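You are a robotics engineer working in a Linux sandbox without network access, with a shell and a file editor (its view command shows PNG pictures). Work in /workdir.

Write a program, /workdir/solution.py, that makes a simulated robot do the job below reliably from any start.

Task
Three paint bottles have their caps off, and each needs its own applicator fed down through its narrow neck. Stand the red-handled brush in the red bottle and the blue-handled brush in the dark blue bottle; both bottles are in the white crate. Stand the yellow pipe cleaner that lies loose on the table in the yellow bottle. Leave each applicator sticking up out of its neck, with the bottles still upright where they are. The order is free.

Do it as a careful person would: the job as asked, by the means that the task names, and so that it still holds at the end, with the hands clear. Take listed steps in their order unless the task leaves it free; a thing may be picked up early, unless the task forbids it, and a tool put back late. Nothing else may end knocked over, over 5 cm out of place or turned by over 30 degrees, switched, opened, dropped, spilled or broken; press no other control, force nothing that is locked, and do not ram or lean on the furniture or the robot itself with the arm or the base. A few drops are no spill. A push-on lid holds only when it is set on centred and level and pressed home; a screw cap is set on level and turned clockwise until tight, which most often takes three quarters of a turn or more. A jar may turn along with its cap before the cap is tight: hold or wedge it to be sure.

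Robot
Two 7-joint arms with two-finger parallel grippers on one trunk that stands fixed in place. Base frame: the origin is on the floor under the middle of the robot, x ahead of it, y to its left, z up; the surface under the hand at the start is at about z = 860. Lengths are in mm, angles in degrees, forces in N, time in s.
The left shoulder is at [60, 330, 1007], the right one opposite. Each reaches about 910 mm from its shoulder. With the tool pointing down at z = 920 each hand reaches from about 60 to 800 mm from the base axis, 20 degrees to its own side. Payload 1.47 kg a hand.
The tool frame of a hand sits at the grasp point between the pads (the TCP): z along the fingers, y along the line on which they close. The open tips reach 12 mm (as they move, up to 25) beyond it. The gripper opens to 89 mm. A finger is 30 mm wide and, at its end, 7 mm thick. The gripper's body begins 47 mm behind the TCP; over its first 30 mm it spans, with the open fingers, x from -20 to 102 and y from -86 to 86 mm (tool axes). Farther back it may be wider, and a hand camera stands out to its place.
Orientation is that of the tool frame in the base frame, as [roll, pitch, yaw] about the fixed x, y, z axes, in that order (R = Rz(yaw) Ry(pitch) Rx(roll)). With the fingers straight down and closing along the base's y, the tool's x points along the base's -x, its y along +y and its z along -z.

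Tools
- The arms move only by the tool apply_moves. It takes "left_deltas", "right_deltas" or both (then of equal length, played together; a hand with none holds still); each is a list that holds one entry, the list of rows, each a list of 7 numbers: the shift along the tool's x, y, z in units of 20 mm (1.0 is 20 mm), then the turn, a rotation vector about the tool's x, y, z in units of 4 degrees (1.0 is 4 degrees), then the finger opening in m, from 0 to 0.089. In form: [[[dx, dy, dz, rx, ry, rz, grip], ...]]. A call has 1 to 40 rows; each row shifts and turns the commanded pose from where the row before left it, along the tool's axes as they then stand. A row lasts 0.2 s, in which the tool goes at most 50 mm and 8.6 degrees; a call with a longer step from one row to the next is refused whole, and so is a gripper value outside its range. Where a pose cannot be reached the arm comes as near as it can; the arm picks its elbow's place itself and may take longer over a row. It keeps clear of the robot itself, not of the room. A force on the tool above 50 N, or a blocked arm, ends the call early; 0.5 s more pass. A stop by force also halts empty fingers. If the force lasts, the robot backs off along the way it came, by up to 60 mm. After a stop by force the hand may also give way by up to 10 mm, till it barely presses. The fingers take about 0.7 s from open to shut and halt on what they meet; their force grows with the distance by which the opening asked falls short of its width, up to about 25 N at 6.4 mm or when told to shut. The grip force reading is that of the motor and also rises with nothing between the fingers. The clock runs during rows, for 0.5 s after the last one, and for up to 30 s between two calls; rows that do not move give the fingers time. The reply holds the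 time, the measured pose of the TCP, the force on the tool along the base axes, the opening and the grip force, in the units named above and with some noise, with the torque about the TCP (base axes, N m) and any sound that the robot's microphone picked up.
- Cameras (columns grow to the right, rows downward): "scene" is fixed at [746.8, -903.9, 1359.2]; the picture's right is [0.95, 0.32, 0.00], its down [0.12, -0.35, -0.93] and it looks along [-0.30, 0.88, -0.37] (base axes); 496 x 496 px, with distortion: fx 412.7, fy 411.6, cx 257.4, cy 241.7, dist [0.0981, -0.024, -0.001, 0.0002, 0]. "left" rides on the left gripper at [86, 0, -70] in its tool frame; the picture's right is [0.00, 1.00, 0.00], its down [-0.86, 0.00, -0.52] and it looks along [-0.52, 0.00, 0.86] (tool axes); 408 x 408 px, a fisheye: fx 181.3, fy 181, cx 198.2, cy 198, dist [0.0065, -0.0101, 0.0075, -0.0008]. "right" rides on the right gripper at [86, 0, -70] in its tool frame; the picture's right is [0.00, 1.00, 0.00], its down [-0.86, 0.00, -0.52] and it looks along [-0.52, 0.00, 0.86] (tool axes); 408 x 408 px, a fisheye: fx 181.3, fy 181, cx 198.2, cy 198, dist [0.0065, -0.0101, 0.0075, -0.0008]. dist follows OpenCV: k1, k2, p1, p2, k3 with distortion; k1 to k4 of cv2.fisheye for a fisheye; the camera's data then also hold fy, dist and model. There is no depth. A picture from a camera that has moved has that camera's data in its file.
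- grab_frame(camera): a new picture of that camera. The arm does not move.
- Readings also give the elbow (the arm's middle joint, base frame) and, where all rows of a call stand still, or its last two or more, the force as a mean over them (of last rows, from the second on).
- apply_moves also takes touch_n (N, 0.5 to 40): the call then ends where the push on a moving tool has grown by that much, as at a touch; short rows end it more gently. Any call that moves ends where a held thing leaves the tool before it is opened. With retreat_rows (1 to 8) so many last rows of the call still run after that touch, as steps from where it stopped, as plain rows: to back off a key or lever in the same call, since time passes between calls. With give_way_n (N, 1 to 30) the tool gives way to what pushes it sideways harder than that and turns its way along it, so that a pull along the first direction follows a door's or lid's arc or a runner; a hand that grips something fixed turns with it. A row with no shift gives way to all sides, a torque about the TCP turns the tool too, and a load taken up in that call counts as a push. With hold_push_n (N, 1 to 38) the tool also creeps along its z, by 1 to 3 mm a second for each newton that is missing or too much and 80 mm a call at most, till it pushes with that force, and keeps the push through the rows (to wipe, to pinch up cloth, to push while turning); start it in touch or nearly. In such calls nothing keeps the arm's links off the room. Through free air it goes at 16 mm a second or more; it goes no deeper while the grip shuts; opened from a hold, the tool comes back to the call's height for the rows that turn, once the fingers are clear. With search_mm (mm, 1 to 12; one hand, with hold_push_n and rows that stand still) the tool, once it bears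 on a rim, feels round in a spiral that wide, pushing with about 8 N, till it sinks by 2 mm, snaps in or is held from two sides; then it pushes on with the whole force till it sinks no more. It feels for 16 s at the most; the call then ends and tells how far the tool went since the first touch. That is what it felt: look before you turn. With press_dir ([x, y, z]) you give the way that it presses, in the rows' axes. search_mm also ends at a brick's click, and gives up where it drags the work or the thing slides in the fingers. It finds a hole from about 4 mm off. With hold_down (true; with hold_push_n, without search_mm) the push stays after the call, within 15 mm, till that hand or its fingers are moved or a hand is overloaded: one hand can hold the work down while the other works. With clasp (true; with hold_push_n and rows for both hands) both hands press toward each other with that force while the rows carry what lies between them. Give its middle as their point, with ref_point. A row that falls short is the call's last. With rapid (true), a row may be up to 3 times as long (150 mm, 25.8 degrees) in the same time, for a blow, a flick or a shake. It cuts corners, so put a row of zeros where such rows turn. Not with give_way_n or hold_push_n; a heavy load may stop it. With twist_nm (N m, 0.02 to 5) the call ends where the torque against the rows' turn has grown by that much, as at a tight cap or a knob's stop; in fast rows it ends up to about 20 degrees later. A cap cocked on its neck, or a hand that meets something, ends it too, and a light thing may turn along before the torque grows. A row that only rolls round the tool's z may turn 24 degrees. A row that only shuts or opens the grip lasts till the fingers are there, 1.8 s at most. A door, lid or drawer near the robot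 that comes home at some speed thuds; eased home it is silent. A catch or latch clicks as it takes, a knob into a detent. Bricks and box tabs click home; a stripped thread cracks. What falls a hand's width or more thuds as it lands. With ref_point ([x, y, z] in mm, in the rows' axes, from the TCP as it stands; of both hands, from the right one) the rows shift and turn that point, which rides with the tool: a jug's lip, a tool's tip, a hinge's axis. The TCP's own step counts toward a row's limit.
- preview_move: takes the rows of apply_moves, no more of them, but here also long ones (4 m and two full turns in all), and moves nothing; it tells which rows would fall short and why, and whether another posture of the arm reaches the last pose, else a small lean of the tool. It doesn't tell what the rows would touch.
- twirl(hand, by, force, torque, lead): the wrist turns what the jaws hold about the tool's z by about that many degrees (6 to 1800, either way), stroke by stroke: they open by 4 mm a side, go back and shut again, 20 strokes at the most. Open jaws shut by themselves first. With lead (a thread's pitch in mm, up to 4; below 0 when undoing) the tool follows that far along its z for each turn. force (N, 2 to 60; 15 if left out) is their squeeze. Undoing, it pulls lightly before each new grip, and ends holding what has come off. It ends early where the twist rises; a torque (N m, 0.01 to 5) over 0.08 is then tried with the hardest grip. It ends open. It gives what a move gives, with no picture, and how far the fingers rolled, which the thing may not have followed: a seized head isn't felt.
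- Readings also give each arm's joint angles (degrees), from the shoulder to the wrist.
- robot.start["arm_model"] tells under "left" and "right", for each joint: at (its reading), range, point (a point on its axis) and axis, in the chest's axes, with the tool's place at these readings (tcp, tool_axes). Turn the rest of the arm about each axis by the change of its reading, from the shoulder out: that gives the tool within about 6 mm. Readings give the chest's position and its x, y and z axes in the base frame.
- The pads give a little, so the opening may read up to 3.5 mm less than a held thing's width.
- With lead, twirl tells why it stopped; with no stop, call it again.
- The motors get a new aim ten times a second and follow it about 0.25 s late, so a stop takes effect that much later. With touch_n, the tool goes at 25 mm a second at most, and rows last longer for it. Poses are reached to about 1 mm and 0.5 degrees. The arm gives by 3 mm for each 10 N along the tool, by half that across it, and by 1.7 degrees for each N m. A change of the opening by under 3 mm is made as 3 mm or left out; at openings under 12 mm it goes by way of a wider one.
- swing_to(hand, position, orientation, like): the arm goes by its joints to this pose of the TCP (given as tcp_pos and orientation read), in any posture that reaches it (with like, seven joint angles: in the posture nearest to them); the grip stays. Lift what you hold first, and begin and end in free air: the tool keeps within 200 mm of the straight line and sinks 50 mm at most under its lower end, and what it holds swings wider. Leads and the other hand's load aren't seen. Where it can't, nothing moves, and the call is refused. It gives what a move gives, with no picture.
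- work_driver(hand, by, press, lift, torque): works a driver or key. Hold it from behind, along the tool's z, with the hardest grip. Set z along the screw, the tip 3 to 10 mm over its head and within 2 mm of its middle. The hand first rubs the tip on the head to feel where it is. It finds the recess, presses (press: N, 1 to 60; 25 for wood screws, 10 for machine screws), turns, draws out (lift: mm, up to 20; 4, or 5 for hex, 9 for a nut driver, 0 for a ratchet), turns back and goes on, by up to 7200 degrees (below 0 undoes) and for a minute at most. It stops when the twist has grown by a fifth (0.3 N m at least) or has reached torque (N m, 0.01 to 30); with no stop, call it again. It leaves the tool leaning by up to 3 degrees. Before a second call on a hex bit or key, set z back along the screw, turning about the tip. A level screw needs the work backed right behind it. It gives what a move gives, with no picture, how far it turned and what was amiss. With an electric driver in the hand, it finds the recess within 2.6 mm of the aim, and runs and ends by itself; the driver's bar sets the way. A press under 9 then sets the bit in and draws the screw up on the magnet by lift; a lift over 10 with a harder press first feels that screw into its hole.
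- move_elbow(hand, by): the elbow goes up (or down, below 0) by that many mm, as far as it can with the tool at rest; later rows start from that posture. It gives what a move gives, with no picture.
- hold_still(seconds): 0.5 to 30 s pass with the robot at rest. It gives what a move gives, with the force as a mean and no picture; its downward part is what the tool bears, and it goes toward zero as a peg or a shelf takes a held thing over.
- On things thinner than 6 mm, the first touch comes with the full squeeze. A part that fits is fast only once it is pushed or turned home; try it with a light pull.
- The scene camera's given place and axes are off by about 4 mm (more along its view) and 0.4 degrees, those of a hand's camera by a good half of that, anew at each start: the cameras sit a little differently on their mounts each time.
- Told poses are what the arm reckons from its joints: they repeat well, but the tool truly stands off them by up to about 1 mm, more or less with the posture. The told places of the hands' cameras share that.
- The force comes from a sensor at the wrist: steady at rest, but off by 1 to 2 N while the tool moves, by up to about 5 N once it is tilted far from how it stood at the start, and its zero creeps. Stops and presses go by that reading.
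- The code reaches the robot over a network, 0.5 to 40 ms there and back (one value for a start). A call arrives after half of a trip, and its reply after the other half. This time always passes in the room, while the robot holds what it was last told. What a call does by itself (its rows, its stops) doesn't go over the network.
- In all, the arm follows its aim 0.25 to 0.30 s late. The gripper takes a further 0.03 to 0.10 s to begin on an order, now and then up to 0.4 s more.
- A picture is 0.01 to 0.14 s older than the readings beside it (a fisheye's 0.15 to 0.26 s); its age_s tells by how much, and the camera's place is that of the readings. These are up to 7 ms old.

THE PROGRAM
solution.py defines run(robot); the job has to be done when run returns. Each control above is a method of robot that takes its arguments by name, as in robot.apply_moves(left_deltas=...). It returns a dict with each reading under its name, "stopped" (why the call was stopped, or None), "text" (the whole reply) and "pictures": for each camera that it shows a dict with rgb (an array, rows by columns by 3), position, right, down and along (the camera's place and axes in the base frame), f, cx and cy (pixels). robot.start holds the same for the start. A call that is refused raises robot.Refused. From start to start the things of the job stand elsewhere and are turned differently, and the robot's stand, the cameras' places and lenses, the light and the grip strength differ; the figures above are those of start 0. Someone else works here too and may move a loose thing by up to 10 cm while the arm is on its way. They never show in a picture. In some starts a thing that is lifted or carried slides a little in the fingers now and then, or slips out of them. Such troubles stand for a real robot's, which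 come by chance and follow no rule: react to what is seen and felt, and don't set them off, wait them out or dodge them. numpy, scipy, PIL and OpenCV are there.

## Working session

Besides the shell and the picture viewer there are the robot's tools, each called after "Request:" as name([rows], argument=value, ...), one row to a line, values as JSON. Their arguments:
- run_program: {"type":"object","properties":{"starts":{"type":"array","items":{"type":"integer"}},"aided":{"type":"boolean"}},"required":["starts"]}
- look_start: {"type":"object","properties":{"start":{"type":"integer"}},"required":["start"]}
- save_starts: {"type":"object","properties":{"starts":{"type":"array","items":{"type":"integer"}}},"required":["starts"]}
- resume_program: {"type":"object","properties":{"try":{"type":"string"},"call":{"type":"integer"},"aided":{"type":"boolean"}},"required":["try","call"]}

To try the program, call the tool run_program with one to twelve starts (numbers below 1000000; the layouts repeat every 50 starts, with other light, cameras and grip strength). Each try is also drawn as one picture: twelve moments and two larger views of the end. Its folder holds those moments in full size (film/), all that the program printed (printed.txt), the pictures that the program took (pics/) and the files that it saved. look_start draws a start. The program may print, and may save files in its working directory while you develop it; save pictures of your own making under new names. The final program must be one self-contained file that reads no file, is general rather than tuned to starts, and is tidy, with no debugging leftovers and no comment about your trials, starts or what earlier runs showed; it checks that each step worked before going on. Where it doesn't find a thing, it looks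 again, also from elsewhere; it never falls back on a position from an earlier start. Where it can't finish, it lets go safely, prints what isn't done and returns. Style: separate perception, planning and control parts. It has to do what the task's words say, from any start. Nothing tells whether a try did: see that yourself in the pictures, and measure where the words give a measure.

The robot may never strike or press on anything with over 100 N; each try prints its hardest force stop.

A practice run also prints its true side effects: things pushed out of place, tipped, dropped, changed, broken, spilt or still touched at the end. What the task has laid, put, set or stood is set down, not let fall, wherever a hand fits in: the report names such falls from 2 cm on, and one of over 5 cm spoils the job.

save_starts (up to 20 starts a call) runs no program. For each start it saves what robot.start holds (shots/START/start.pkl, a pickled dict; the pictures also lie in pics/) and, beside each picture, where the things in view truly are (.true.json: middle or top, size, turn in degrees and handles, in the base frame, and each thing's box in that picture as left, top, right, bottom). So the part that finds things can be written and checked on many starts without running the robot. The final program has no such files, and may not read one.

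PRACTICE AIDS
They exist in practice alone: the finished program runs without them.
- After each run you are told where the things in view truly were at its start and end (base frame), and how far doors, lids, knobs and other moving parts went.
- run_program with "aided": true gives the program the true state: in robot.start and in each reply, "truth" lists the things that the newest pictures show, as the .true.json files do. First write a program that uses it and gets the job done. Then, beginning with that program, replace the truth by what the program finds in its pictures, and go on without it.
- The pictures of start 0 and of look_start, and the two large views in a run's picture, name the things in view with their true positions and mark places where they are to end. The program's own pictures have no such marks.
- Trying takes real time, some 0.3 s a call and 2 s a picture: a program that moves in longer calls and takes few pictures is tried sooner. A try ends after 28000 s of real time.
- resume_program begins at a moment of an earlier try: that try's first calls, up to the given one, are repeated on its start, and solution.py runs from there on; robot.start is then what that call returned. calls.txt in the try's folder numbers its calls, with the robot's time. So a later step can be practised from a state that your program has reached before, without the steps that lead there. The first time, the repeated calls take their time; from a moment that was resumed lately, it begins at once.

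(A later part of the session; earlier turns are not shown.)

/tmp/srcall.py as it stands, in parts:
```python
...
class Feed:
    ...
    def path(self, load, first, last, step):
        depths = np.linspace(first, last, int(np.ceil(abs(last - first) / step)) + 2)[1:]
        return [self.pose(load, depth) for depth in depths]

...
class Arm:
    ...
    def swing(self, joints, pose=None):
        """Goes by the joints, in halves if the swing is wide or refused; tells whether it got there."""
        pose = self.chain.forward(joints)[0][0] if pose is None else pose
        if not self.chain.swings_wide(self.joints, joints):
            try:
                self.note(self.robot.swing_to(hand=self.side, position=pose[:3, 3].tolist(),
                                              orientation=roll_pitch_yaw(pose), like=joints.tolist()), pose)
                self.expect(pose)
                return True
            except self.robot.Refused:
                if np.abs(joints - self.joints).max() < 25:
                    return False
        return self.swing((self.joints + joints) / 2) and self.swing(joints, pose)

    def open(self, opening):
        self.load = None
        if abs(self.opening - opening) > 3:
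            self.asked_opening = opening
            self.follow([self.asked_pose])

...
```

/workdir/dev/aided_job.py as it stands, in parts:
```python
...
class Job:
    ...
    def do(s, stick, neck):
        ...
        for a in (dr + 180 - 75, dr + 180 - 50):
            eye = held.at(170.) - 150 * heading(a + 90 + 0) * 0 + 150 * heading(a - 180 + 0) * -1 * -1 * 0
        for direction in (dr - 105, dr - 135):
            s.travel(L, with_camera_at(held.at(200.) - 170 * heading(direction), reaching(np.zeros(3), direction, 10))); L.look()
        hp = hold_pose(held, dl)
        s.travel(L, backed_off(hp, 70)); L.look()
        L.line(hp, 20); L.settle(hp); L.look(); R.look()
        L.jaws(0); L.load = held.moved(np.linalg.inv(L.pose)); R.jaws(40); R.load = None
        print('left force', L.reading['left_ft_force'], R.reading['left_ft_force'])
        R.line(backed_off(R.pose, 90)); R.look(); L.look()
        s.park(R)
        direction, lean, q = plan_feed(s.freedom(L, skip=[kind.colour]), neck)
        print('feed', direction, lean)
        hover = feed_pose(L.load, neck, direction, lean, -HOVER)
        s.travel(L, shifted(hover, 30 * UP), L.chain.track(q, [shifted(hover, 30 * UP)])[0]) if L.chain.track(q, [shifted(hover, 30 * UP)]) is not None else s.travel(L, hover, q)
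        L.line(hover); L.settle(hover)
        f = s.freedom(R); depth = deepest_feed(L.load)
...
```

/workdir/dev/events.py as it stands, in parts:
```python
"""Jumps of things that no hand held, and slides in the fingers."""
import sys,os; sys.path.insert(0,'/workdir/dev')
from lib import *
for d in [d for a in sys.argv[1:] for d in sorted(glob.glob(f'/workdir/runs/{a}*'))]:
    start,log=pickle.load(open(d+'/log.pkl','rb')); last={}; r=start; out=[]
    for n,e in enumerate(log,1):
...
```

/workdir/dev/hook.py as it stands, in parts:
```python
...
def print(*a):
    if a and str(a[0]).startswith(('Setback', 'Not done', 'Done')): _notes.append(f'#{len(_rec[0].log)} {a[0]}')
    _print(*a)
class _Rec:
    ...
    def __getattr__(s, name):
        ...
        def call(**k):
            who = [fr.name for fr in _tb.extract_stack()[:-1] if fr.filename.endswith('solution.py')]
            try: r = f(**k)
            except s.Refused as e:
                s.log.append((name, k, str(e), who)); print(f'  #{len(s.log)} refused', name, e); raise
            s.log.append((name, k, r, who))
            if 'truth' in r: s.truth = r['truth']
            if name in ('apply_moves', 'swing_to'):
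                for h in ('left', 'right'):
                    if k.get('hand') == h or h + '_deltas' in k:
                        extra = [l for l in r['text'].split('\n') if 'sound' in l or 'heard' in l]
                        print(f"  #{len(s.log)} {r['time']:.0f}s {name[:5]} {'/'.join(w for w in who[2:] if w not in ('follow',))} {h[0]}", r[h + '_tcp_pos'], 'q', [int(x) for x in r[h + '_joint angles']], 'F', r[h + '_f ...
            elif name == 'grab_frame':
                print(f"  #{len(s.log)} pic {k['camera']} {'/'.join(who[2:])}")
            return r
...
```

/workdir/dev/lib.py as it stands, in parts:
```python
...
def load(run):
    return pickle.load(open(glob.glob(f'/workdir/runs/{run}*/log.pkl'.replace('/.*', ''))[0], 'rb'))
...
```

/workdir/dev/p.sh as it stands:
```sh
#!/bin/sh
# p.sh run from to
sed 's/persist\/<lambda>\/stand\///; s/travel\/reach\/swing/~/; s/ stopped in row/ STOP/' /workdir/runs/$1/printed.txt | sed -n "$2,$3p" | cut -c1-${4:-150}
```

Request:
run_program(starts=[50,53,56,57,52,60,66,86], aided=true)

```text
start 50: the program ran to its end; ended at 300 s after 176 calls; force stops 0; side effects: none; picture: runs/018_start50/film.png
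truly, at the start (base frame, mm): art brush middle [194.0, 8.0, 865.0], turned -77.0 degrees; paint red top [800.0, -13.0, 871.0], turned 180.0 degrees; art brush middle [372.0, -96.0, 865.0], turned -5.0 degrees; paint blue top [848.0, 24.0, 871.0], turned 180.0 degrees; pipe cleaner middle [226.0, -272.0, 855.0], turned 90.0 degrees; paint yellow top [251.0, -184.0, 864.0], turned 172.0 degrees; paint bottle middle [251.0, -184.0, 933.0], turned 172.0 degrees; scribbled scrap middle [474.0, 109.0, 860.0], turned -152.0 degrees; paint bowl middle [543.0, -253.0, 918.0], turned 180.0 degrees; paint bowl middle [543.0, -253.0, 910.0], turned 180.0 degrees; left snap tab of the clear bead box middle [488.0, -413.0, 890.0], turned to -0.0 degrees (shut 0.0, open 60.0); paint bowl middle [543.0, -253.0, 903.0], turned 180.0 degrees; paint bowl middle [543.0, -253.0, 895.0], turned 180.0 degrees; paint bowl middle [543.0, -253.0, 888.0], turned 180.0 degrees; wooden bead middle [545.0, -362.0, 869.0], turned 180.0 degrees; mixing pot middle [500.0, 245.0, 890.0], turned 180.0 degrees
truly, at the end (base frame, mm): art brush middle [799.0, -13.0, 983.0], turned -13.0 degrees; paint red top [799.0, -13.0, 871.0], turned 180.0 degrees; art brush middle [847.0, 25.0, 983.0], turned -4.0 degrees; paint blue top [848.0, 24.0, 871.0], turned 180.0 degrees; pipe cleaner middle [262.0, -184.0, 994.0], turned -77.0 degrees; paint yellow top [251.0, -184.0, 864.0], turned 172.0 degrees; left snap tab of the clear bead box middle [488.0, -413.0, 890.0], turned to -0.0 degrees (shut 0.0, open 60.0); right snap tab of the clear bead box middle [492.0, -553.0, 890.0], turned to -0.0 degrees (shut 0.0, open 60.0); rubber stamp middle [490.0, 580.0, 899.0], turned -102.0 degrees; clear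 bead box lid middle [545.0, -481.0, 892.0], turned to -0.0 degrees (shut 0.0, open 100.0); wooden plaque middle [510.0, 460.0, 864.0], turned 180.0 degrees; wooden bead middle [539.0, -516.0, 869.0], turned 180.0 degrees; wooden bead middle [523.0, -375.0, 869.0], turned 180.0 degrees; clear bead box middle [544.0, -481.0, 875.0], turned -179.0 degrees; wooden bead middle [555.0, -459.0, 869.0], turned 180.0 degrees; wooden bead middle [548.0, -547.0, 869.0], turned 180.0 degrees
truly, parts that move: left snap tab of the clear bead box turns from 0 (shut) to 60 (open) degrees: -0 at the start, -0 to -0 on the way, -0 at the end; right snap tab of the clear bead box turns from 0 (shut) to 60 (open) degrees: -0 at the start, -0 to -0 on the way, -0 at the end; clear bead box lid turns from 0 (shut) to 100 (open) degrees: -0 at the start, -0 to -0 on the way, -0 at the end; craft glue pump slides from 0 (shut) to 13 (open) mm: -0 at the start, -0 to -0 on the way, -0 at the end
                                                                                                                                                                                                                                                                                                                                                                                                                                                                                                                                                                                                                                                                                                                                                                                                                                                                                                                                                                                                                                                                                                                                                                                                                                                                                                                                                                                                                                                              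                                                                                                                                                                                                                                                                                                                                                                                                                                                                                                                                                                                                                                                                                                                                                                                                                                                                                                                                                                                                                                                                   
#176 Done: all three applicators stand in their bottles.
cpu 39.6

start 53: the program ran to its end; ended at 287 s after 177 calls; force stops 0; side effects: none; picture: runs/018_start53/film.png
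truly, at the start (base frame, mm): art brush middle [186.0, -10.0, 865.0], turned 92.0 degrees; paint red top [800.0, 37.0, 871.0], turned 180.0 degrees; art brush middle [313.0, 118.0, 865.0], turned -136.0 degrees; paint blue top [848.0, 74.0, 871.0], turned 180.0 degrees; pipe cleaner middle [226.0, -222.0, 855.0], turned 90.0 degrees; paint yellow top [291.0, -91.0, 864.0], turned 162.0 degrees; paint bottle middle [291.0, -91.0, 933.0], turned 162.0 degrees; mixing pot middle [500.0, 295.0, 890.0], turned 180.0 degrees; scribbled scrap middle [474.0, 159.0, 860.0], turned -152.0 degrees; paint bowl middle [543.0, -203.0, 918.0], turned 180.0 degrees; paint bowl middle [543.0, -203.0, 910.0], turned 180.0 degrees; paint pot middle [605.0, 262.0, 890.0], turned 180.0 degrees; paint bowl middle [543.0, -203.0, 903.0], turned 180.0 degrees; paint bowl middle [543.0, -203.0, 895.0], turned 180.0 degrees; paint bowl middle [543.0, -203.0, 888.0], turned 180.0 degrees; left snap tab of the clear bead box middle [488.0, -363.0, 890.0], turned to -0.0 degrees (shut 0.0, open 60.0)
truly, at the end (base frame, mm): art brush middle [798.0, 35.0, 983.0], turned 2.0 degrees; paint red top [800.0, 37.0, 871.0], turned 180.0 degrees; art brush middle [847.0, 75.0, 983.0], turned 7.0 degrees; paint blue top [848.0, 74.0, 871.0], turned 180.0 degrees; pipe cleaner middle [301.0, -88.0, 993.0], turned -63.0 degrees; paint yellow top [291.0, -91.0, 864.0], turned 162.0 degrees; wooden plaque middle [510.0, 510.0, 864.0], turned 180.0 degrees; rubber stamp middle [490.0, 630.0, 899.0], turned -102.0 degrees; mixing pot middle [500.0, 295.0, 890.0], turned 180.0 degrees; right snap tab of the clear bead box middle [492.0, -503.0, 890.0], turned to -0.0 degrees (shut 0.0, open 60.0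); wooden stirrer middle [550.0, 440.0, 861.0], turned 176.0 degrees; left snap tab of the clear bead box middle [488.0, -363.0, 890.0], turned to -0.0 degrees (shut 0.0, open 60.0); clear bead box lid middle [545.0, -431.0, 892.0], turned to -0.0 degrees (shut 0.0, open 100.0); glue stick middle [490.0, 730.0, 904.0], turned -90.0 degrees; standing plaque middle [640.0, 530.0, 902.0], turned 180.0 degrees; clear bead box middle [544.0, -431.0, 875.0], turned -179.0 degrees
truly, parts that move: left snap tab of the clear bead box turns from 0 (shut) to 60 (open) degrees: -0 at the start, -0 to -0 on the way, -0 at the end; right snap tab of the clear bead box turns from 0 (shut) to 60 (open) degrees: -0 at the start, -0 to -0 on the way, -0 at the end; craft glue pump slides from 0 (shut) to 13 (open) mm: -0 at the start, -0 to -0 on the way, -0 at the end; clear bead box lid turns from 0 (shut) to 100 (open) degrees: -0 at the start, -0 to -0 on the way, -0 at the end
                                                                                                                                                                                                                                                                                                                                                                                                                                                                                                                                                                                                                                                                                                                                                                                                                                                                                                                                                                                                                                                                                                                                                                                                                                                                                                                                                                                                                                                                     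                                                                                                                                                                                                                                                                                                                                                                                                                                                                                                                                                                                                                                                                                                                                                                                                                                                                                                                                                                                                                                                            
#177 Done: all three applicators stand in their bottles.
cpu 39.8

start 56: the program ran to its end; ended at 285 s after 168 calls; force stops 0; side effects: none; picture: runs/018_start56/film.png
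truly, at the start (base frame, mm): art brush middle [411.0, -49.0, 865.0], turned 108.0 degrees; paint red top [800.0, 37.0, 871.0], turned 180.0 degrees; art brush middle [330.0, 97.0, 865.0], turned 78.0 degrees; paint blue top [848.0, 74.0, 871.0], turned 180.0 degrees; pipe cleaner middle [226.0, -222.0, 855.0], turned 90.0 degrees; paint yellow top [242.0, -73.0, 864.0], turned -151.0 degrees; paint bottle middle [242.0, -73.0, 933.0], turned -151.0 degrees; scribbled scrap middle [474.0, 159.0, 860.0], turned -152.0 degrees; mixing pot middle [500.0, 295.0, 890.0], turned 180.0 degrees; paint bowl middle [543.0, -203.0, 918.0], turned 180.0 degrees; paint bowl middle [543.0, -203.0, 910.0], turned 180.0 degrees; paint bowl middle [543.0, -203.0, 903.0], turned 180.0 degrees; paint bowl middle [543.0, -203.0, 895.0], turned 180.0 degrees; paint bowl middle [543.0, -203.0, 888.0], turned 180.0 degrees; paint pot middle [605.0, 262.0, 890.0], turned 180.0 degrees; left snap tab of the clear bead box middle [488.0, -363.0, 890.0], turned to -0.0 degrees (shut 0.0, open 60.0)
truly, at the end (base frame, mm): art brush middle [798.0, 36.0, 983.0], turned -12.0 degrees; paint red top [800.0, 37.0, 871.0], turned 180.0 degrees; art brush middle [847.0, 75.0, 983.0], turned 4.0 degrees; paint blue top [848.0, 74.0, 871.0], turned 180.0 degrees; pipe cleaner middle [252.0, -73.0, 991.0], turned -73.0 degrees; paint yellow top [242.0, -73.0, 864.0], turned -151.0 degrees; right snap tab of the clear bead box middle [492.0, -503.0, 890.0], turned to -0.0 degrees (shut 0.0, open 60.0); left snap tab of the clear bead box middle [488.0, -363.0, 890.0], turned to -0.0 degrees (shut 0.0, open 60.0); clear bead box lid middle [545.0, -431.0, 892.0], turned to -0.0 degrees (shut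 0.0, open 100.0); wooden plaque middle [510.0, 510.0, 864.0], turned 180.0 degrees; clear bead box middle [544.0, -431.0, 875.0], turned -179.0 degrees; mixing pot middle [500.0, 295.0, 890.0], turned 180.0 degrees; wooden bead middle [555.0, -409.0, 869.0], turned 180.0 degrees; wooden stirrer middle [550.0, 440.0, 861.0], turned 176.0 degrees; wooden bead middle [570.0, -443.0, 869.0], turned 180.0 degrees; wooden bead middle [574.0, -487.0, 869.0], turned 180.0 degrees
truly, parts that move: left snap tab of the clear bead box turns from 0 (shut) to 60 (open) degrees: -0 at the start, -0 to -0 on the way, -0 at the end; right snap tab of the clear bead box turns from 0 (shut) to 60 (open) degrees: -0 at the start, -0 to -0 on the way, -0 at the end; craft glue pump slides from 0 (shut) to 13 (open) mm: -0 at the start, -0 to -0 on the way, -0 at the end; clear bead box lid turns from 0 (shut) to 100 (open) degrees: -0 at the start, -0 to -0 on the way, -0 at the end; left snap tab of the frosted bead box turns from 0 (shut) to 60 (open) degrees: -0 at the start, -0 to -0 on the way, -0 at the end
                                                                                                                                                                                                                                                                                                                                                                                                                                                                                                                                                                                                                                                                                                                                                                                                                                                                                                                                                                                                                                                                                                                                                                                                                                                                                                                                 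                                                                                                                                                                                                                                                                                                                                                                                                                                                                                                                                                                                                                                                                                                                                                                                                                                                                                                                                                                                                                                                                                                                                                                                                
#168 Done: all three applicators stand in their bottles.
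cpu 37.1

start 57: the program ran to its end; ended at 294 s after 170 calls; force stops 0; side effects: none; picture: runs/018_start57/film.png
truly, at the start (base frame, mm): art brush middle [328.0, -17.0, 865.0], turned -177.0 degrees; paint red top [800.0, 37.0, 871.0], turned 180.0 degrees; art brush middle [380.0, 37.0, 865.0], turned 6.0 degrees; paint blue top [848.0, 74.0, 871.0], turned 180.0 degrees; pipe cleaner middle [226.0, -222.0, 855.0], turned 90.0 degrees; paint yellow top [226.0, -129.0, 864.0], turned -118.0 degrees; paint bowl middle [543.0, -203.0, 918.0], turned 180.0 degrees; paint bowl middle [543.0, -203.0, 910.0], turned 180.0 degrees; paint bowl middle [543.0, -203.0, 903.0], turned 180.0 degrees; paint bowl middle [543.0, -203.0, 895.0], turned 180.0 degrees; paint bowl middle [543.0, -203.0, 888.0], turned 180.0 degrees; left snap tab of the clear bead box middle [488.0, -363.0, 890.0], turned to -0.0 degrees (shut 0.0, open 60.0); paint bottle middle [226.0, -129.0, 933.0], turned -118.0 degrees; scribbled scrap middle [474.0, 159.0, 860.0], turned -152.0 degrees; craft feather middle [667.0, -210.0, 931.0], turned 147.0 degrees; craft feather middle [675.0, -209.0, 937.0], turned 151.0 degrees
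truly, at the end (base frame, mm): art brush middle [799.0, 37.0, 983.0], turned -12.0 degrees; paint red top [800.0, 37.0, 871.0], turned 180.0 degrees; art brush middle [847.0, 76.0, 983.0], turned 4.0 degrees; paint blue top [848.0, 74.0, 871.0], turned 180.0 degrees; pipe cleaner middle [235.0, -124.0, 991.0], turned -45.0 degrees; paint yellow top [226.0, -129.0, 864.0], turned -118.0 degrees; right snap tab of the clear bead box middle [492.0, -503.0, 890.0], turned to -0.0 degrees (shut 0.0, open 60.0); left snap tab of the clear bead box middle [488.0, -363.0, 890.0], turned to -0.0 degrees (shut 0.0, open 60.0); clear bead box lid middle [545.0, -431.0, 892.0], turned to -0.0 degrees (shut 0.0, open 100.0); wooden plaque middle [510.0, 510.0, 864.0], turned 180.0 degrees; clear bead box middle [544.0, -431.0, 875.0], turned -179.0 degrees; mixing pot middle [500.0, 295.0, 890.0], turned 180.0 degrees; wooden bead middle [555.0, -409.0, 869.0], turned 180.0 degrees; wooden stirrer middle [550.0, 440.0, 861.0], turned 176.0 degrees; wooden bead middle [574.0, -487.0, 869.0], turned 180.0 degrees; wooden bead middle [580.0, -461.0, 869.0], turned 180.0 degrees
truly, parts that move: left snap tab of the clear bead box turns from 0 (shut) to 60 (open) degrees: -0 at the start, -0 to -0 on the way, -0 at the end; right snap tab of the clear bead box turns from 0 (shut) to 60 (open) degrees: -0 at the start, -0 to -0 on the way, -0 at the end; craft glue pump slides from 0 (shut) to 13 (open) mm: -0 at the start, -0 to -0 on the way, -0 at the end; clear bead box lid turns from 0 (shut) to 100 (open) degrees: -0 at the start, -0 to -0 on the way, -0 at the end; left snap tab of the frosted bead box turns from 0 (shut) to 60 (open) degrees: -0 at the start, -0 to -0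 on the way, -0 at the end
                                                                                                                                                                                                                                                                                                                                                                                                                                                                                                                                                                                                                                                                                                                                                                                                                                                                                                                                                                                                                                                                                                                                                                                                                                                                                                                                                                                                                                                                                                                                                                                                                                                                                                                                                                                                                                                                                                                                                                                                                                                                                                                                                                                                                                                                                                                                                                                                                                                                     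                                                            
#170 Done: all three applicators stand in their bottles.
cpu 39.0

start 52: the program ran to its end; ended at 343 s after 198 calls; force stops 0; side effects: none; picture: runs/018_start52/film.png
truly, at the start (base frame, mm): art brush middle [369.0, 37.0, 865.0], turned 18.0 degrees; paint red top [800.0, 87.0, 871.0], turned 180.0 degrees; art brush middle [276.0, 136.0, 865.0], turned 173.0 degrees; pipe cleaner middle [226.0, -172.0, 855.0], turned 90.0 degrees; paint yellow top [363.0, -183.0, 864.0], turned 62.0 degrees; paint bottle middle [363.0, -183.0, 933.0], turned 62.0 degrees; scribbled scrap middle [474.0, 209.0, 860.0], turned -152.0 degrees; mixing pot middle [500.0, 345.0, 890.0], turned 180.0 degrees; paint pot middle [605.0, 312.0, 890.0], turned 180.0 degrees; paint bowl middle [543.0, -153.0, 918.0], turned 180.0 degrees; foil dish middle [624.0, 137.0, 872.0], turned 180.0 degrees; paint bowl middle [543.0, -153.0, 910.0], turned 180.0 degrees; paint bowl middle [543.0, -153.0, 903.0], turned 180.0 degrees; left snap tab of the clear bead box middle [488.0, -313.0, 890.0], turned to -0.0 degrees (shut 0.0, open 60.0); paint bowl middle [543.0, -153.0, 895.0], turned 180.0 degrees; paint bowl middle [543.0, -153.0, 888.0], turned 180.0 degrees
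truly, at the end (base frame, mm): art brush middle [799.0, 88.0, 983.0], turned -2.0 degrees; paint red top [800.0, 87.0, 871.0], turned 180.0 degrees; art brush middle [848.0, 125.0, 983.0], turned -16.0 degrees; pipe cleaner middle [365.0, -173.0, 992.0], turned -2.0 degrees; paint yellow top [363.0, -183.0, 864.0], turned 62.0 degrees; right snap tab of the clear bead box middle [492.0, -453.0, 890.0], turned to -0.0 degrees (shut 0.0, open 60.0); wooden bead middle [510.0, -482.0, 869.0], turned 180.0 degrees; mixing pot middle [500.0, 345.0, 890.0], turned 180.0 degrees; wooden bead middle [512.0, -437.0, 869.0], turned 180.0 degrees; left snap tab of the clear bead box middle [488.0, -313.0, 890.0], turned to -0.0 degrees (shut 0.0, open 60.0); wooden bead middle [508.0, -393.0, 869.0], turned 180.0 degrees; clear bead box lid middle [545.0, -381.0, 892.0], turned to -0.0 degrees (shut 0.0, open 100.0); wooden plaque middle [510.0, 560.0, 864.0], turned 180.0 degrees; wooden bead middle [541.0, -503.0, 869.0], turned -179.0 degrees; wooden bead middle [539.0, -416.0, 869.0], turned 180.0 degrees; wooden bead middle [510.0, -349.0, 869.0], turned 180.0 degrees
truly, parts that move: left snap tab of the clear bead box turns from 0 (shut) to 60 (open) degrees: -0 at the start, -0 to -0 on the way, -0 at the end; right snap tab of the clear bead box turns from 0 (shut) to 60 (open) degrees: -0 at the start, -0 to -0 on the way, -0 at the end; clear bead box lid turns from 0 (shut) to 100 (open) degrees: -0 at the start, -0 to -0 on the way, -0 at the end; craft glue pump slides from 0 (shut) to 13 (open) mm: -0 at the start, -0 to -0 on the way, -0 at the end
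                                                                                                                                                                                                                                                                                                                                                                                                                                                                                                                                                                                                                                                                                                                                                                                                                                                                                                                                                                                                                                                                                                                                                                                                                                                                                                                                                                                                                                                                                                                                                                                                                                                                                                                                                                                                                                                                                                                                                                                                                                                                                                                                                                                                                                                                                                                                                                                                                                                                                                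                                 
#198 Done: all three applicators stand in their bottles.
cpu 48.8

start 60: the program ran to its end; ended at 328 s after 192 calls; force stops 0; side effects: none; picture: runs/018_start60/film.png
truly, at the start (base frame, mm): art brush middle [374.0, -48.0, 865.0], turned 10.0 degrees; paint red top [800.0, 37.0, 871.0], turned 180.0 degrees; art brush middle [330.0, 121.0, 865.0], turned -133.0 degrees; paint blue top [848.0, 74.0, 871.0], turned 180.0 degrees; pipe cleaner middle [226.0, -222.0, 855.0], turned 90.0 degrees; paint yellow top [194.0, -27.0, 864.0], turned 83.0 degrees; mixing pot middle [500.0, 295.0, 890.0], turned 180.0 degrees; scribbled scrap middle [474.0, 159.0, 860.0], turned -152.0 degrees; paint bottle middle [194.0, -27.0, 933.0], turned 83.0 degrees; paint bowl middle [543.0, -203.0, 918.0], turned 180.0 degrees; paint bowl middle [543.0, -203.0, 910.0], turned 180.0 degrees; paint bowl middle [543.0, -203.0, 903.0], turned 180.0 degrees; paint pot middle [605.0, 262.0, 890.0], turned 180.0 degrees; paint bowl middle [543.0, -203.0, 895.0], turned 180.0 degrees; paint bowl middle [543.0, -203.0, 888.0], turned 180.0 degrees; foil dish middle [624.0, 87.0, 872.0], turned 180.0 degrees
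truly, at the end (base frame, mm): art brush middle [798.0, 36.0, 983.0], turned -9.0 degrees; paint red top [800.0, 37.0, 871.0], turned 180.0 degrees; art brush middle [847.0, 73.0, 983.0], turned -8.0 degrees; paint blue top [848.0, 74.0, 871.0], turned 180.0 degrees; pipe cleaner middle [205.0, -26.0, 992.0], turned -69.0 degrees; paint yellow top [194.0, -27.0, 864.0], turned 83.0 degrees; right snap tab of the clear bead box middle [492.0, -503.0, 890.0], turned to -0.0 degrees (shut 0.0, open 60.0); left snap tab of the clear bead box middle [488.0, -363.0, 890.0], turned to -0.0 degrees (shut 0.0, open 60.0); clear bead box lid middle [545.0, -431.0, 892.0], turned to -0.0 degrees (shut 0.0, open 100.0); wooden plaque middle [510.0, 510.0, 864.0], turned 180.0 degrees; wooden bead middle [548.0, -497.0, 869.0], turned 180.0 degrees; clear bead box middle [544.0, -431.0, 875.0], turned -179.0 degrees; mixing pot middle [500.0, 295.0, 890.0], turned 180.0 degrees; wooden bead middle [555.0, -409.0, 869.0], turned 180.0 degrees; wooden stirrer middle [550.0, 440.0, 861.0], turned 176.0 degrees; wooden bead middle [570.0, -443.0, 869.0], turned 180.0 degrees
truly, parts that move: left snap tab of the clear bead box turns from 0 (shut) to 60 (open) degrees: -0 at the start, -0 to -0 on the way, -0 at the end; right snap tab of the clear bead box turns from 0 (shut) to 60 (open) degrees: -0 at the start, -0 to -0 on the way, -0 at the end; craft glue pump slides from 0 (shut) to 13 (open) mm: -0 at the start, -0 to -0 on the way, -0 at the end; clear bead box lid turns from 0 (shut) to 100 (open) degrees: -0 at the start, -0 to -0 on the way, -0 at the end
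                                                                                                                                                                                                                                                                                                                                                                                                                                                                                                                                                                                                                                                                                                                                                                                                                                                                                                                                                                                                                                                                                                                                                                                                                                                                                                                                                                                                                                                                                                                                                                                                                                                                                                                                                                                                                                                                                                                                                                                                                                                                                                                                                                                                                                                                                                                                                                                                                                                                                                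                                 
#192 Done: all three applicators stand in their bottles.
cpu 44.8

start 66: the program ran to its end; ended at 403 s after 244 calls; force stops 0; side effects: none; picture: runs/018_start66/film.png
truly, at the start (base frame, mm): art brush middle [310.0, -42.0, 865.0], turned 166.0 degrees; paint red top [850.0, 87.0, 871.0], turned 180.0 degrees; art brush middle [323.0, 195.0, 865.0], turned -32.0 degrees; paint blue top [898.0, 124.0, 871.0], turned 180.0 degrees; pipe cleaner middle [276.0, -172.0, 855.0], turned 90.0 degrees; paint yellow top [305.0, -119.0, 864.0], turned 3.0 degrees; paint bottle middle [305.0, -119.0, 933.0], turned 3.0 degrees; paint bowl middle [593.0, -153.0, 918.0], turned 180.0 degrees; scribbled scrap middle [524.0, 209.0, 860.0], turned -152.0 degrees; paint bowl middle [593.0, -153.0, 910.0], turned 180.0 degrees; paint bowl middle [593.0, -153.0, 903.0], turned 180.0 degrees; left snap tab of the clear bead box middle [538.0, -313.0, 890.0], turned to -0.0 degrees (shut 0.0, open 60.0); paint bowl middle [593.0, -153.0, 895.0], turned 180.0 degrees; paint bowl middle [593.0, -153.0, 888.0], turned 180.0 degrees; mixing pot middle [550.0, 345.0, 890.0], turned 180.0 degrees; clear bead box lid middle [595.0, -381.0, 892.0], turned to -0.0 degrees (shut 0.0, open 100.0)
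truly, at the end (base frame, mm): art brush middle [850.0, 87.0, 982.0], turned 0.0 degrees; paint red top [850.0, 87.0, 871.0], turned 180.0 degrees; art brush middle [898.0, 123.0, 982.0], turned 9.0 degrees; paint blue top [898.0, 124.0, 871.0], turned 180.0 degrees; pipe cleaner middle [295.0, -125.0, 994.0], turned 135.0 degrees; paint yellow top [305.0, -119.0, 864.0], turned 3.0 degrees; right snap tab of the clear bead box middle [542.0, -453.0, 890.0], turned to -0.0 degrees (shut 0.0, open 60.0); mixing pot middle [550.0, 345.0, 890.0], turned 180.0 degrees; left snap tab of the clear bead box middle [538.0, -313.0, 890.0], turned to -0.0 degrees (shut 0.0, open 60.0); clear bead box lid middle [595.0, -381.0, 892.0], turned to -0.0 degrees (shut 0.0, open 100.0); wooden plaque middle [560.0, 560.0, 864.0], turned 180.0 degrees; left snap tab of the frosted bead box middle [560.0, -643.0, 890.0], turned to -0.0 degrees (shut 0.0, open 60.0); wooden bead middle [598.0, -447.0, 869.0], turned 180.0 degrees; clear bead box middle [594.0, -381.0, 875.0], turned -179.0 degrees; wooden stirrer middle [600.0, 490.0, 861.0], turned 176.0 degrees; wooden bead middle [622.0, -481.0, 869.0], turned 180.0 degrees
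truly, parts that move: left snap tab of the clear bead box turns from 0 (shut) to 60 (open) degrees: -0 at the start, -0 to -0 on the way, -0 at the end; clear bead box lid turns from 0 (shut) to 100 (open) degrees: -0 at the start, -0 to -0 on the way, -0 at the end; right snap tab of the clear bead box turns from 0 (shut) to 60 (open) degrees: -0 at the start, -0 to -0 on the way, -0 at the end; left snap tab of the frosted bead box turns from 0 (shut) to 60 (open) degrees: -0 at the start, -0 to -0 on the way, -0 at the end; craft glue pump slides from 0 (shut) to 13 (open) mm: -0 at the start, -0 to -0 on the way, -0 at the end
                                                                                                                                                                                                                                                                                                                                                                                                                                                                                                                                                                                                                                                                                                                                                                                                                                                                                                                                                                                                                                                                                                                                                                                                                                                                                                                                                                                                                                                                                                                                                                                                                                                                                                                                                                                                                               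                                                                                                                                                                                                                                                                                                                                                                                                                                                                                                                                                                                                                                                                                                  
#244 Done: all three applicators stand in their bottles.
cpu 56.3

start 86: the program ran to its end; ended at 407 s after 235 calls; force stops 0; side effects: none; picture: runs/018_start86/film.png
truly, at the start (base frame, mm): art brush middle [452.0, -157.0, 865.0], turned -104.0 degrees; paint red top [800.0, 37.0, 871.0], turned 180.0 degrees; art brush middle [245.0, -12.0, 865.0], turned 97.0 degrees; paint blue top [848.0, 74.0, 871.0], turned 180.0 degrees; pipe cleaner middle [226.0, -222.0, 855.0], turned 90.0 degrees; paint yellow top [376.0, -154.0, 864.0], turned -94.0 degrees; paint bottle middle [376.0, -154.0, 933.0], turned -94.0 degrees; paint bowl middle [543.0, -203.0, 918.0], turned 180.0 degrees; paint bowl middle [543.0, -203.0, 910.0], turned 180.0 degrees; paint bowl middle [543.0, -203.0, 903.0], turned 180.0 degrees; paint bowl middle [543.0, -203.0, 895.0], turned 180.0 degrees; left snap tab of the clear bead box middle [488.0, -363.0, 890.0], turned to -0.0 degrees (shut 0.0, open 60.0); paint bowl middle [543.0, -203.0, 888.0], turned 180.0 degrees; scribbled scrap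 middle [474.0, 159.0, 860.0], turned -152.0 degrees; mixing pot middle [500.0, 295.0, 890.0], turned 180.0 degrees; wooden bead middle [577.0, -312.0, 869.0], turned 180.0 degrees
truly, at the end (base frame, mm): art brush middle [799.0, 37.0, 983.0], turned -33.0 degrees; paint red top [800.0, 37.0, 871.0], turned 180.0 degrees; art brush middle [846.0, 74.0, 983.0], turned -18.0 degrees; paint blue top [848.0, 74.0, 871.0], turned 180.0 degrees; pipe cleaner middle [386.0, -156.0, 994.0], turned -92.0 degrees; paint yellow top [376.0, -154.0, 864.0], turned -94.0 degrees; right snap tab of the clear bead box middle [492.0, -503.0, 890.0], turned to -0.0 degrees (shut 0.0, open 60.0); left snap tab of the clear bead box middle [488.0, -363.0, 890.0], turned to -0.0 degrees (shut 0.0, open 60.0); clear bead box lid middle [545.0, -431.0, 892.0], turned to -0.0 degrees (shut 0.0, open 100.0); wooden plaque middle [510.0, 510.0, 864.0], turned 180.0 degrees; clear bead box middle [544.0, -431.0, 875.0], turned -179.0 degrees; mixing pot middle [500.0, 295.0, 890.0], turned 180.0 degrees; wooden bead middle [555.0, -409.0, 869.0], turned 180.0 degrees; wooden stirrer middle [550.0, 440.0, 861.0], turned 176.0 degrees; wooden bead middle [570.0, -443.0, 869.0], turned 180.0 degrees; wooden bead middle [574.0, -487.0, 869.0], turned 180.0 degrees
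truly, parts that move: left snap tab of the clear bead box turns from 0 (shut) to 60 (open) degrees: -0 at the start, -0 to -0 on the way, -0 at the end; right snap tab of the clear bead box turns from 0 (shut) to 60 (open) degrees: -0 at the start, -0 to -0 on the way, -0 at the end; craft glue pump slides from 0 (shut) to 13 (open) mm: -0 at the start, -0 to -0 on the way, -0 at the end; clear bead box lid turns from 0 (shut) to 100 (open) degrees: -0 at the start, -0 to -0 on the way, -0 at the end
                                                                                                                                                                                                                                                                                                                                                                                                                                                                                                                                                                                                                                                                                                                                                                                                                                                                                                                                                                                                                                                                                                                                                                                                                                                                                                                                                                                                                                                                                                                                                                                                                                                                                                                                                                                                                                                                                                                                                                    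                                                                                                                                                                                                                                                                                                                                                                                                                                                                                                  
#124 Setback: the red brush slipped out of the right hand.
#235 Done: all three applicators stand in their bottles.
cpu 55.2
```

```bash
cd /workdir; python3 dev/events.py 018 | grep -v '^018' | cut -c1-170; cat > /tmp/a.py <<'E'
import sys,os; sys.path.insert(0,'/workdir/dev')
from lib import *
for d in sorted(glob.glob('runs/01[78]_*')):
    start,log=pickle.load(open(d+'/log.pkl','rb')); prev=start; out=[]
    for n,(name,k,r,who) in enumerate(log,1):
        if isinstance(r,str): out.append(f'#{n} refused {who[-4]}'); continue
        if 'left_ft_force' not in r: continue
        for h in('left','right'):
            df=np.linalg.norm(np.subtract(r[h+'_ft_force'],prev[h+'_ft_force']))
            if df>3.5 and name!='swing_to' or df>5: out.append(f'#{n} {h} dF {df:.1f} {who[-4]}/{who[-3]}')
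        if r['stopped'] and who[-2:-1]!=['x'] and 'feel' not in who: out.append(f'#{n} stop {who[-4]} {r["stopped"][:50]}')
        prev=r
    print(d[5:],'; '.join(out))
E
python3 /tmp/a.py | cut -c1-300; python3 -m pyflakes --version 2>&1 | head -1; cat src/*.py > /tmp/all.py; python3 - <<'E'
import ast,re,collections
s=open('/tmp/all.py').read(); t=ast.parse(s)
names=set()
for n in ast.walk(t):
    if isinstance(n,(ast.FunctionDef,ast.ClassDef)): names.add(n.name)
    if isinstance(n,ast.Name) and isinstance(n.ctx,ast.Store): names.add(n.id)
    if isinstance(n,ast.Attribute) and isinstance(n.ctx,ast.Store): names.add(n.attr)
    if isinstance(n,ast.arg): names.add(n.arg)
print('once:',[x for x in names if len(re.findall(r'\b'+x+r'\b',s))<2])
for f in ast.walk(t):
    if isinstance(f,ast.FunctionDef):
        st={n.id for n in ast.walk(f) if isinstance(n,ast.Name) and isinstance(n.ctx,ast.Store)}|{a.arg for a in f.args.args}
        ld={n.id for n in ast.walk(f) if isinstance(n,ast.Name) and isinstance(n.ctx,ast.Load)}
        u=st-ld-{'_','self'}
        if u: print(f.name,u)
print('long lines',[(i,len(l)) for i,l in enumerate(s.split('\n'),1) if len(l)>120])
E
```

```text
  #36-37 stand/pick_up/pinch/feel/follow art brush1 MOVED [276. 136. 865.] -> [352.  96. 865.] yaw 175.0 R[269.6, 135.7, 914.4]
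  #35-36 stand/pick_up/pinch/feel/follow art brush1 MOVED [330. 121. 865.] -> [381. 189. 865.] yaw -133.0 R[328.5, 112.8, 914.8]
  #85-86 stand/pick_up/pinch/feel/follow art brush0 MOVED [310. -42. 865.] -> [360. -63. 865.] yaw 167.0 R[263.7, -28.8, 913.6]
  #182-183 stand/pick_up/lay_down/open/follow pipe cleaner FELL [377.   1. 870.] -> [371.  -5. 870.] yaw -131.0 R[335.8, 43.4, 898.8]
  #123-124 stand/hand_over/offer/travel/reach/swing art brush0 FELL [ 327.   58. 1155.] -> [ 460. -122.  913.] yaw 105.0 R[426.8, -22.3, 1171.9]
  #124-125 stand/locate/search_table/survey/open/follow art brush0 MOVED [ 460. -122.  913.] -> [ 469. -145.  864.] yaw 104.0 R[426.9, -22.3, 1171.8]
017_start26 #116 stop offer stopped (right hand): the held thing left the tool
017_start30 
017_start31 #176 right dF 5.7 stand/hand_over; #177 right dF 6.2 stand/hand_over
017_start32 
017_start33 #137 left dF 5.1 offer/travel
017_start34 
017_start35 
017_start37 
017_start38 
017_start39 
018_start50 
018_start52 
018_start53 #55 right dF 5.3 park/travel; #102 right dF 5.1 park/travel; #149 right dF 5.3 park/travel; #153 refused travel; #155 refused reach; #156 refused swing; #171 refused park; #173 refused travel; #175 refused reach
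018_start56 #89 refused offer
018_start57 
018_start60 
018_start66 #121 refused travel; #124 refused travel; #141 refused travel; #144 refused travel
018_start86 #124 stop offer stopped (right hand): the held thing left the tool; #156 refused offer
python3.13: No module named pyflakes
once: ['run']
long lines [(88, 121), (215, 122), (382, 125), (398, 124), (417, 122), (468, 123), (509, 123), (531, 123), (561, 124), (794, 122), (1192, 124), (1232, 121), (1371, 125), (1406, 122)]
```

```bash
cd /workdir; dev/p.sh 017_start31 168 181 170; python3 - <<'E'
import pickle,numpy as np
for d,rng in(('018_start53',range(150,178)),('018_start66',range(118,146))):
    start,log=pickle.load(open(f'runs/{d}/log.pkl','rb'))
    for n in rng:
        name,k,r,who=log[n-1]
        if name=='swing_to': print(d[-2:],n,k['hand'][0],who[4:-1][:3],np.round(k['like']).astype(int).tolist(),r if isinstance(r,str) else np.round(r[k['hand']+'_tcp_pos']).astype(int).tolist())
E
```

```text
  #168 278s swing hand_over/offer/~ l [341.1, 45.0, 1226.4] q [45, -54, 0, 157, 1, 1, -1] F [-0.1, 0.3, 0.4] w 88.7 
  #169 pic left hand_over/offer/measure_load/look
  #170 279s apply hand_over/offer/measure_load/line r [420.1, -48.4, 1168.1] q [15, -28, -2, 145, 101, 66, 60] F [-0.3, -0.5, -1.5] w 3.2 
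  #171 pic left hand_over/offer/measure_load/look
  #172 281s apply hand_over/open l [340.0, 45.5, 1226.8] q [45, -55, 0, 158, 1, 1, 0] F [0.1, 0.3, 0.1] w 36.0 
  #173 283s swing hand_over/~ l [378.0, 24.9, 1280.3] q [44, -41, 0, 131, 6, 30, -8] F [-0.2, 0.5, 0.3] w 36.0 
  #174 284s apply hand_over/line l [394.8, 6.2, 1265.3] q [44, -36, 0, 131, 6, 26, -8] F [0.0, 0.3, -0.1] w 36.0 
  #175 285s apply hand_over/line l [418.9, -19.1, 1245.5] q [44, -30, 0, 129, 7, 20, -8] F [0.0, 0.5, 0.7] w 36.0 
  #176 287s apply hand_over/grip l [419.2, -19.1, 1244.2] q [45, -30, 0, 130, 7, 19, -9] F [-0.3, -0.8, -1.8] w 4.1 
  #177 289s apply hand_over/open r [420.0, -46.4, 1173.7] q [15, -27, -2, 144, 102, 67, 60] F [-0.8, -0.6, -1.5] w 36.0 
  #178 290s apply hand_over/line r [400.8, -135.9, 1167.5] q [9, -34, -13, 149, 88, 77, 63] F [-0.3, -0.2, -0.9] w 36.0 
  #179 293s swing feed/aim/park/~ r [330.3, -470.3, 1199.7] q [-27, -39, 0, 116, 1, 88, -8] F [-0.2, 0.5, 0.4] w 36.0 
  #180 294s apply feed/aim/open r [330.3, -470.3, 1199.6] q [-27, -39, 0, 116, 1, 88, -8] F [-0.1, 0.4, 0.2] w 88.4 
  #181 297s swing feed/aim/~ l [404.1, -199.0, 1193.0] q [53, -4, 3, 115, 0, 7, 0] F [0.4, 0.6, 0.4] w 2.7 
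53 151 l ['stand', 'feed', 'aim'] [61, -42, 0, 146, 0, 16, 0] [275, -62, 1192]
53 152 r ['stand', 'feed', 'aim'] [59, -45, 20, 117, -18, 131, 51] [117, -235, 1194]
53 153 r ['stand', 'feed', 'aim'] [146, -50, 41, 118, -37, 173, 110] it found no way there; nothing moved
53 154 r ['stand', 'feed', 'aim'] [103, -48, 31, 117, -28, 152, 81] [52, -320, 1235]
53 155 r ['stand', 'feed', 'aim'] [146, -50, 41, 118, -37, 173, 110] it found no way there; nothing moved
53 156 r ['stand', 'feed', 'aim'] [125, -49, 36, 117, -32, 163, 96] it found no way there; nothing moved
53 157 r ['stand', 'feed', 'aim'] [144, -40, 1, 148, -55, 125, 125] [108, -120, 1124]
53 169 l ['stand', 'feed', 'park'] [-29, -40, 0, 117, 2, 88, -9] [330, 470, 1201]
53 171 r ['park', 'travel', 'reach'] [143, -53, 43, 119, -42, 171, 101] it found no way there; nothing moved
53 172 r ['park', 'travel', 'reach'] [140, -47, 24, 134, -48, 146, 112] [81, -247, 1235]
53 173 r ['park', 'travel', 'reach'] [143, -53, 43, 119, -42, 171, 101] it found no way there; nothing moved
53 174 r ['park', 'travel', 'reach'] [139, -51, 35, 127, -46, 157, 105] [85, -332, 1262]
53 175 r ['park', 'travel', 'reach'] [143, -53, 43, 119, -42, 171, 101] it found no way there; nothing moved
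53 176 r ['park', 'travel', 'reach'] [53, -44, 18, 115, -22, 126, 46] [161, -229, 1211]
53 177 r ['park', 'travel', 'reach'] [-29, -34, 0, 102, 2, 97, -9] [330, -470, 1260]
66 118 r ['stand', 'hand_over', 'offer'] [33, -10, 4, 98, 1, 91, 51] [388, -70, 1144]
66 119 r ['stand', 'hand_over', 'offer'] [34, -19, 1, 125, -10, 28, 32] [506, -32, 1170]
66 120 r ['stand', 'hand_over', 'offer'] [34, -29, -6, 149, -33, -34, 26] [416, -15, 1254]
66 121 r ['stand', 'hand_over', 'offer'] [23, -31, 11, 146, 53, -14, -50] it found no way there; nothing moved
66 122 r ['stand', 'hand_over', 'offer'] [20, -35, 17, 141, 92, 2, -85] [472, -105, 1190]
66 123 r ['stand', 'hand_over', 'offer'] [23, -31, 11, 146, 53, -14, -50] [506, -150, 1199]
66 124 r ['stand', 'hand_over', 'offer'] [30, -23, -1, 156, -25, -46, 18] it found no way there; nothing moved
66 125 r ['stand', 'hand_over', 'offer'] [27, -27, 5, 150, 16, -30, -19] [500, -110, 1225]
66 126 r ['stand', 'hand_over', 'offer'] [30, -23, -1, 156, -25, -46, 18] [416, -15, 1194]
66 127 l ['stand', 'hand_over', 'offer'] [44, -59, 0, 146, 0, 31, 0] [326, 77, 1251]
66 132 l ['stand', 'hand_over', 'travel'] [10, -1, 0, 84, -123, -75, 109] [400, 51, 1282]
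66 138 r ['stand', 'feed', 'aim'] [3, -47, -10, 144, -24, 28, 9] [472, -401, 1196]
66 139 r ['stand', 'feed', 'aim'] [-29, -40, 0, 117, 2, 88, -9] [330, -470, 1200]
66 141 l ['stand', 'feed', 'aim'] [14, 12, 3, 81, -62, -25, 54] it found no way there; nothing moved
66 142 l ['stand', 'feed', 'aim'] [13, 7, 5, 84, -93, -45, 82] [517, -51, 1358]
66 143 l ['stand', 'feed', 'aim'] [14, 12, 3, 81, -62, -25, 54] [641, -7, 1416]
66 144 l ['stand', 'feed', 'aim'] [17, 22, 0, 76, 0, 16, 0] it found no way there; nothing moved
66 145 l ['stand', 'feed', 'aim'] [15, 17, 2, 78, -31, -4, 27] [746, 69, 1372]
```

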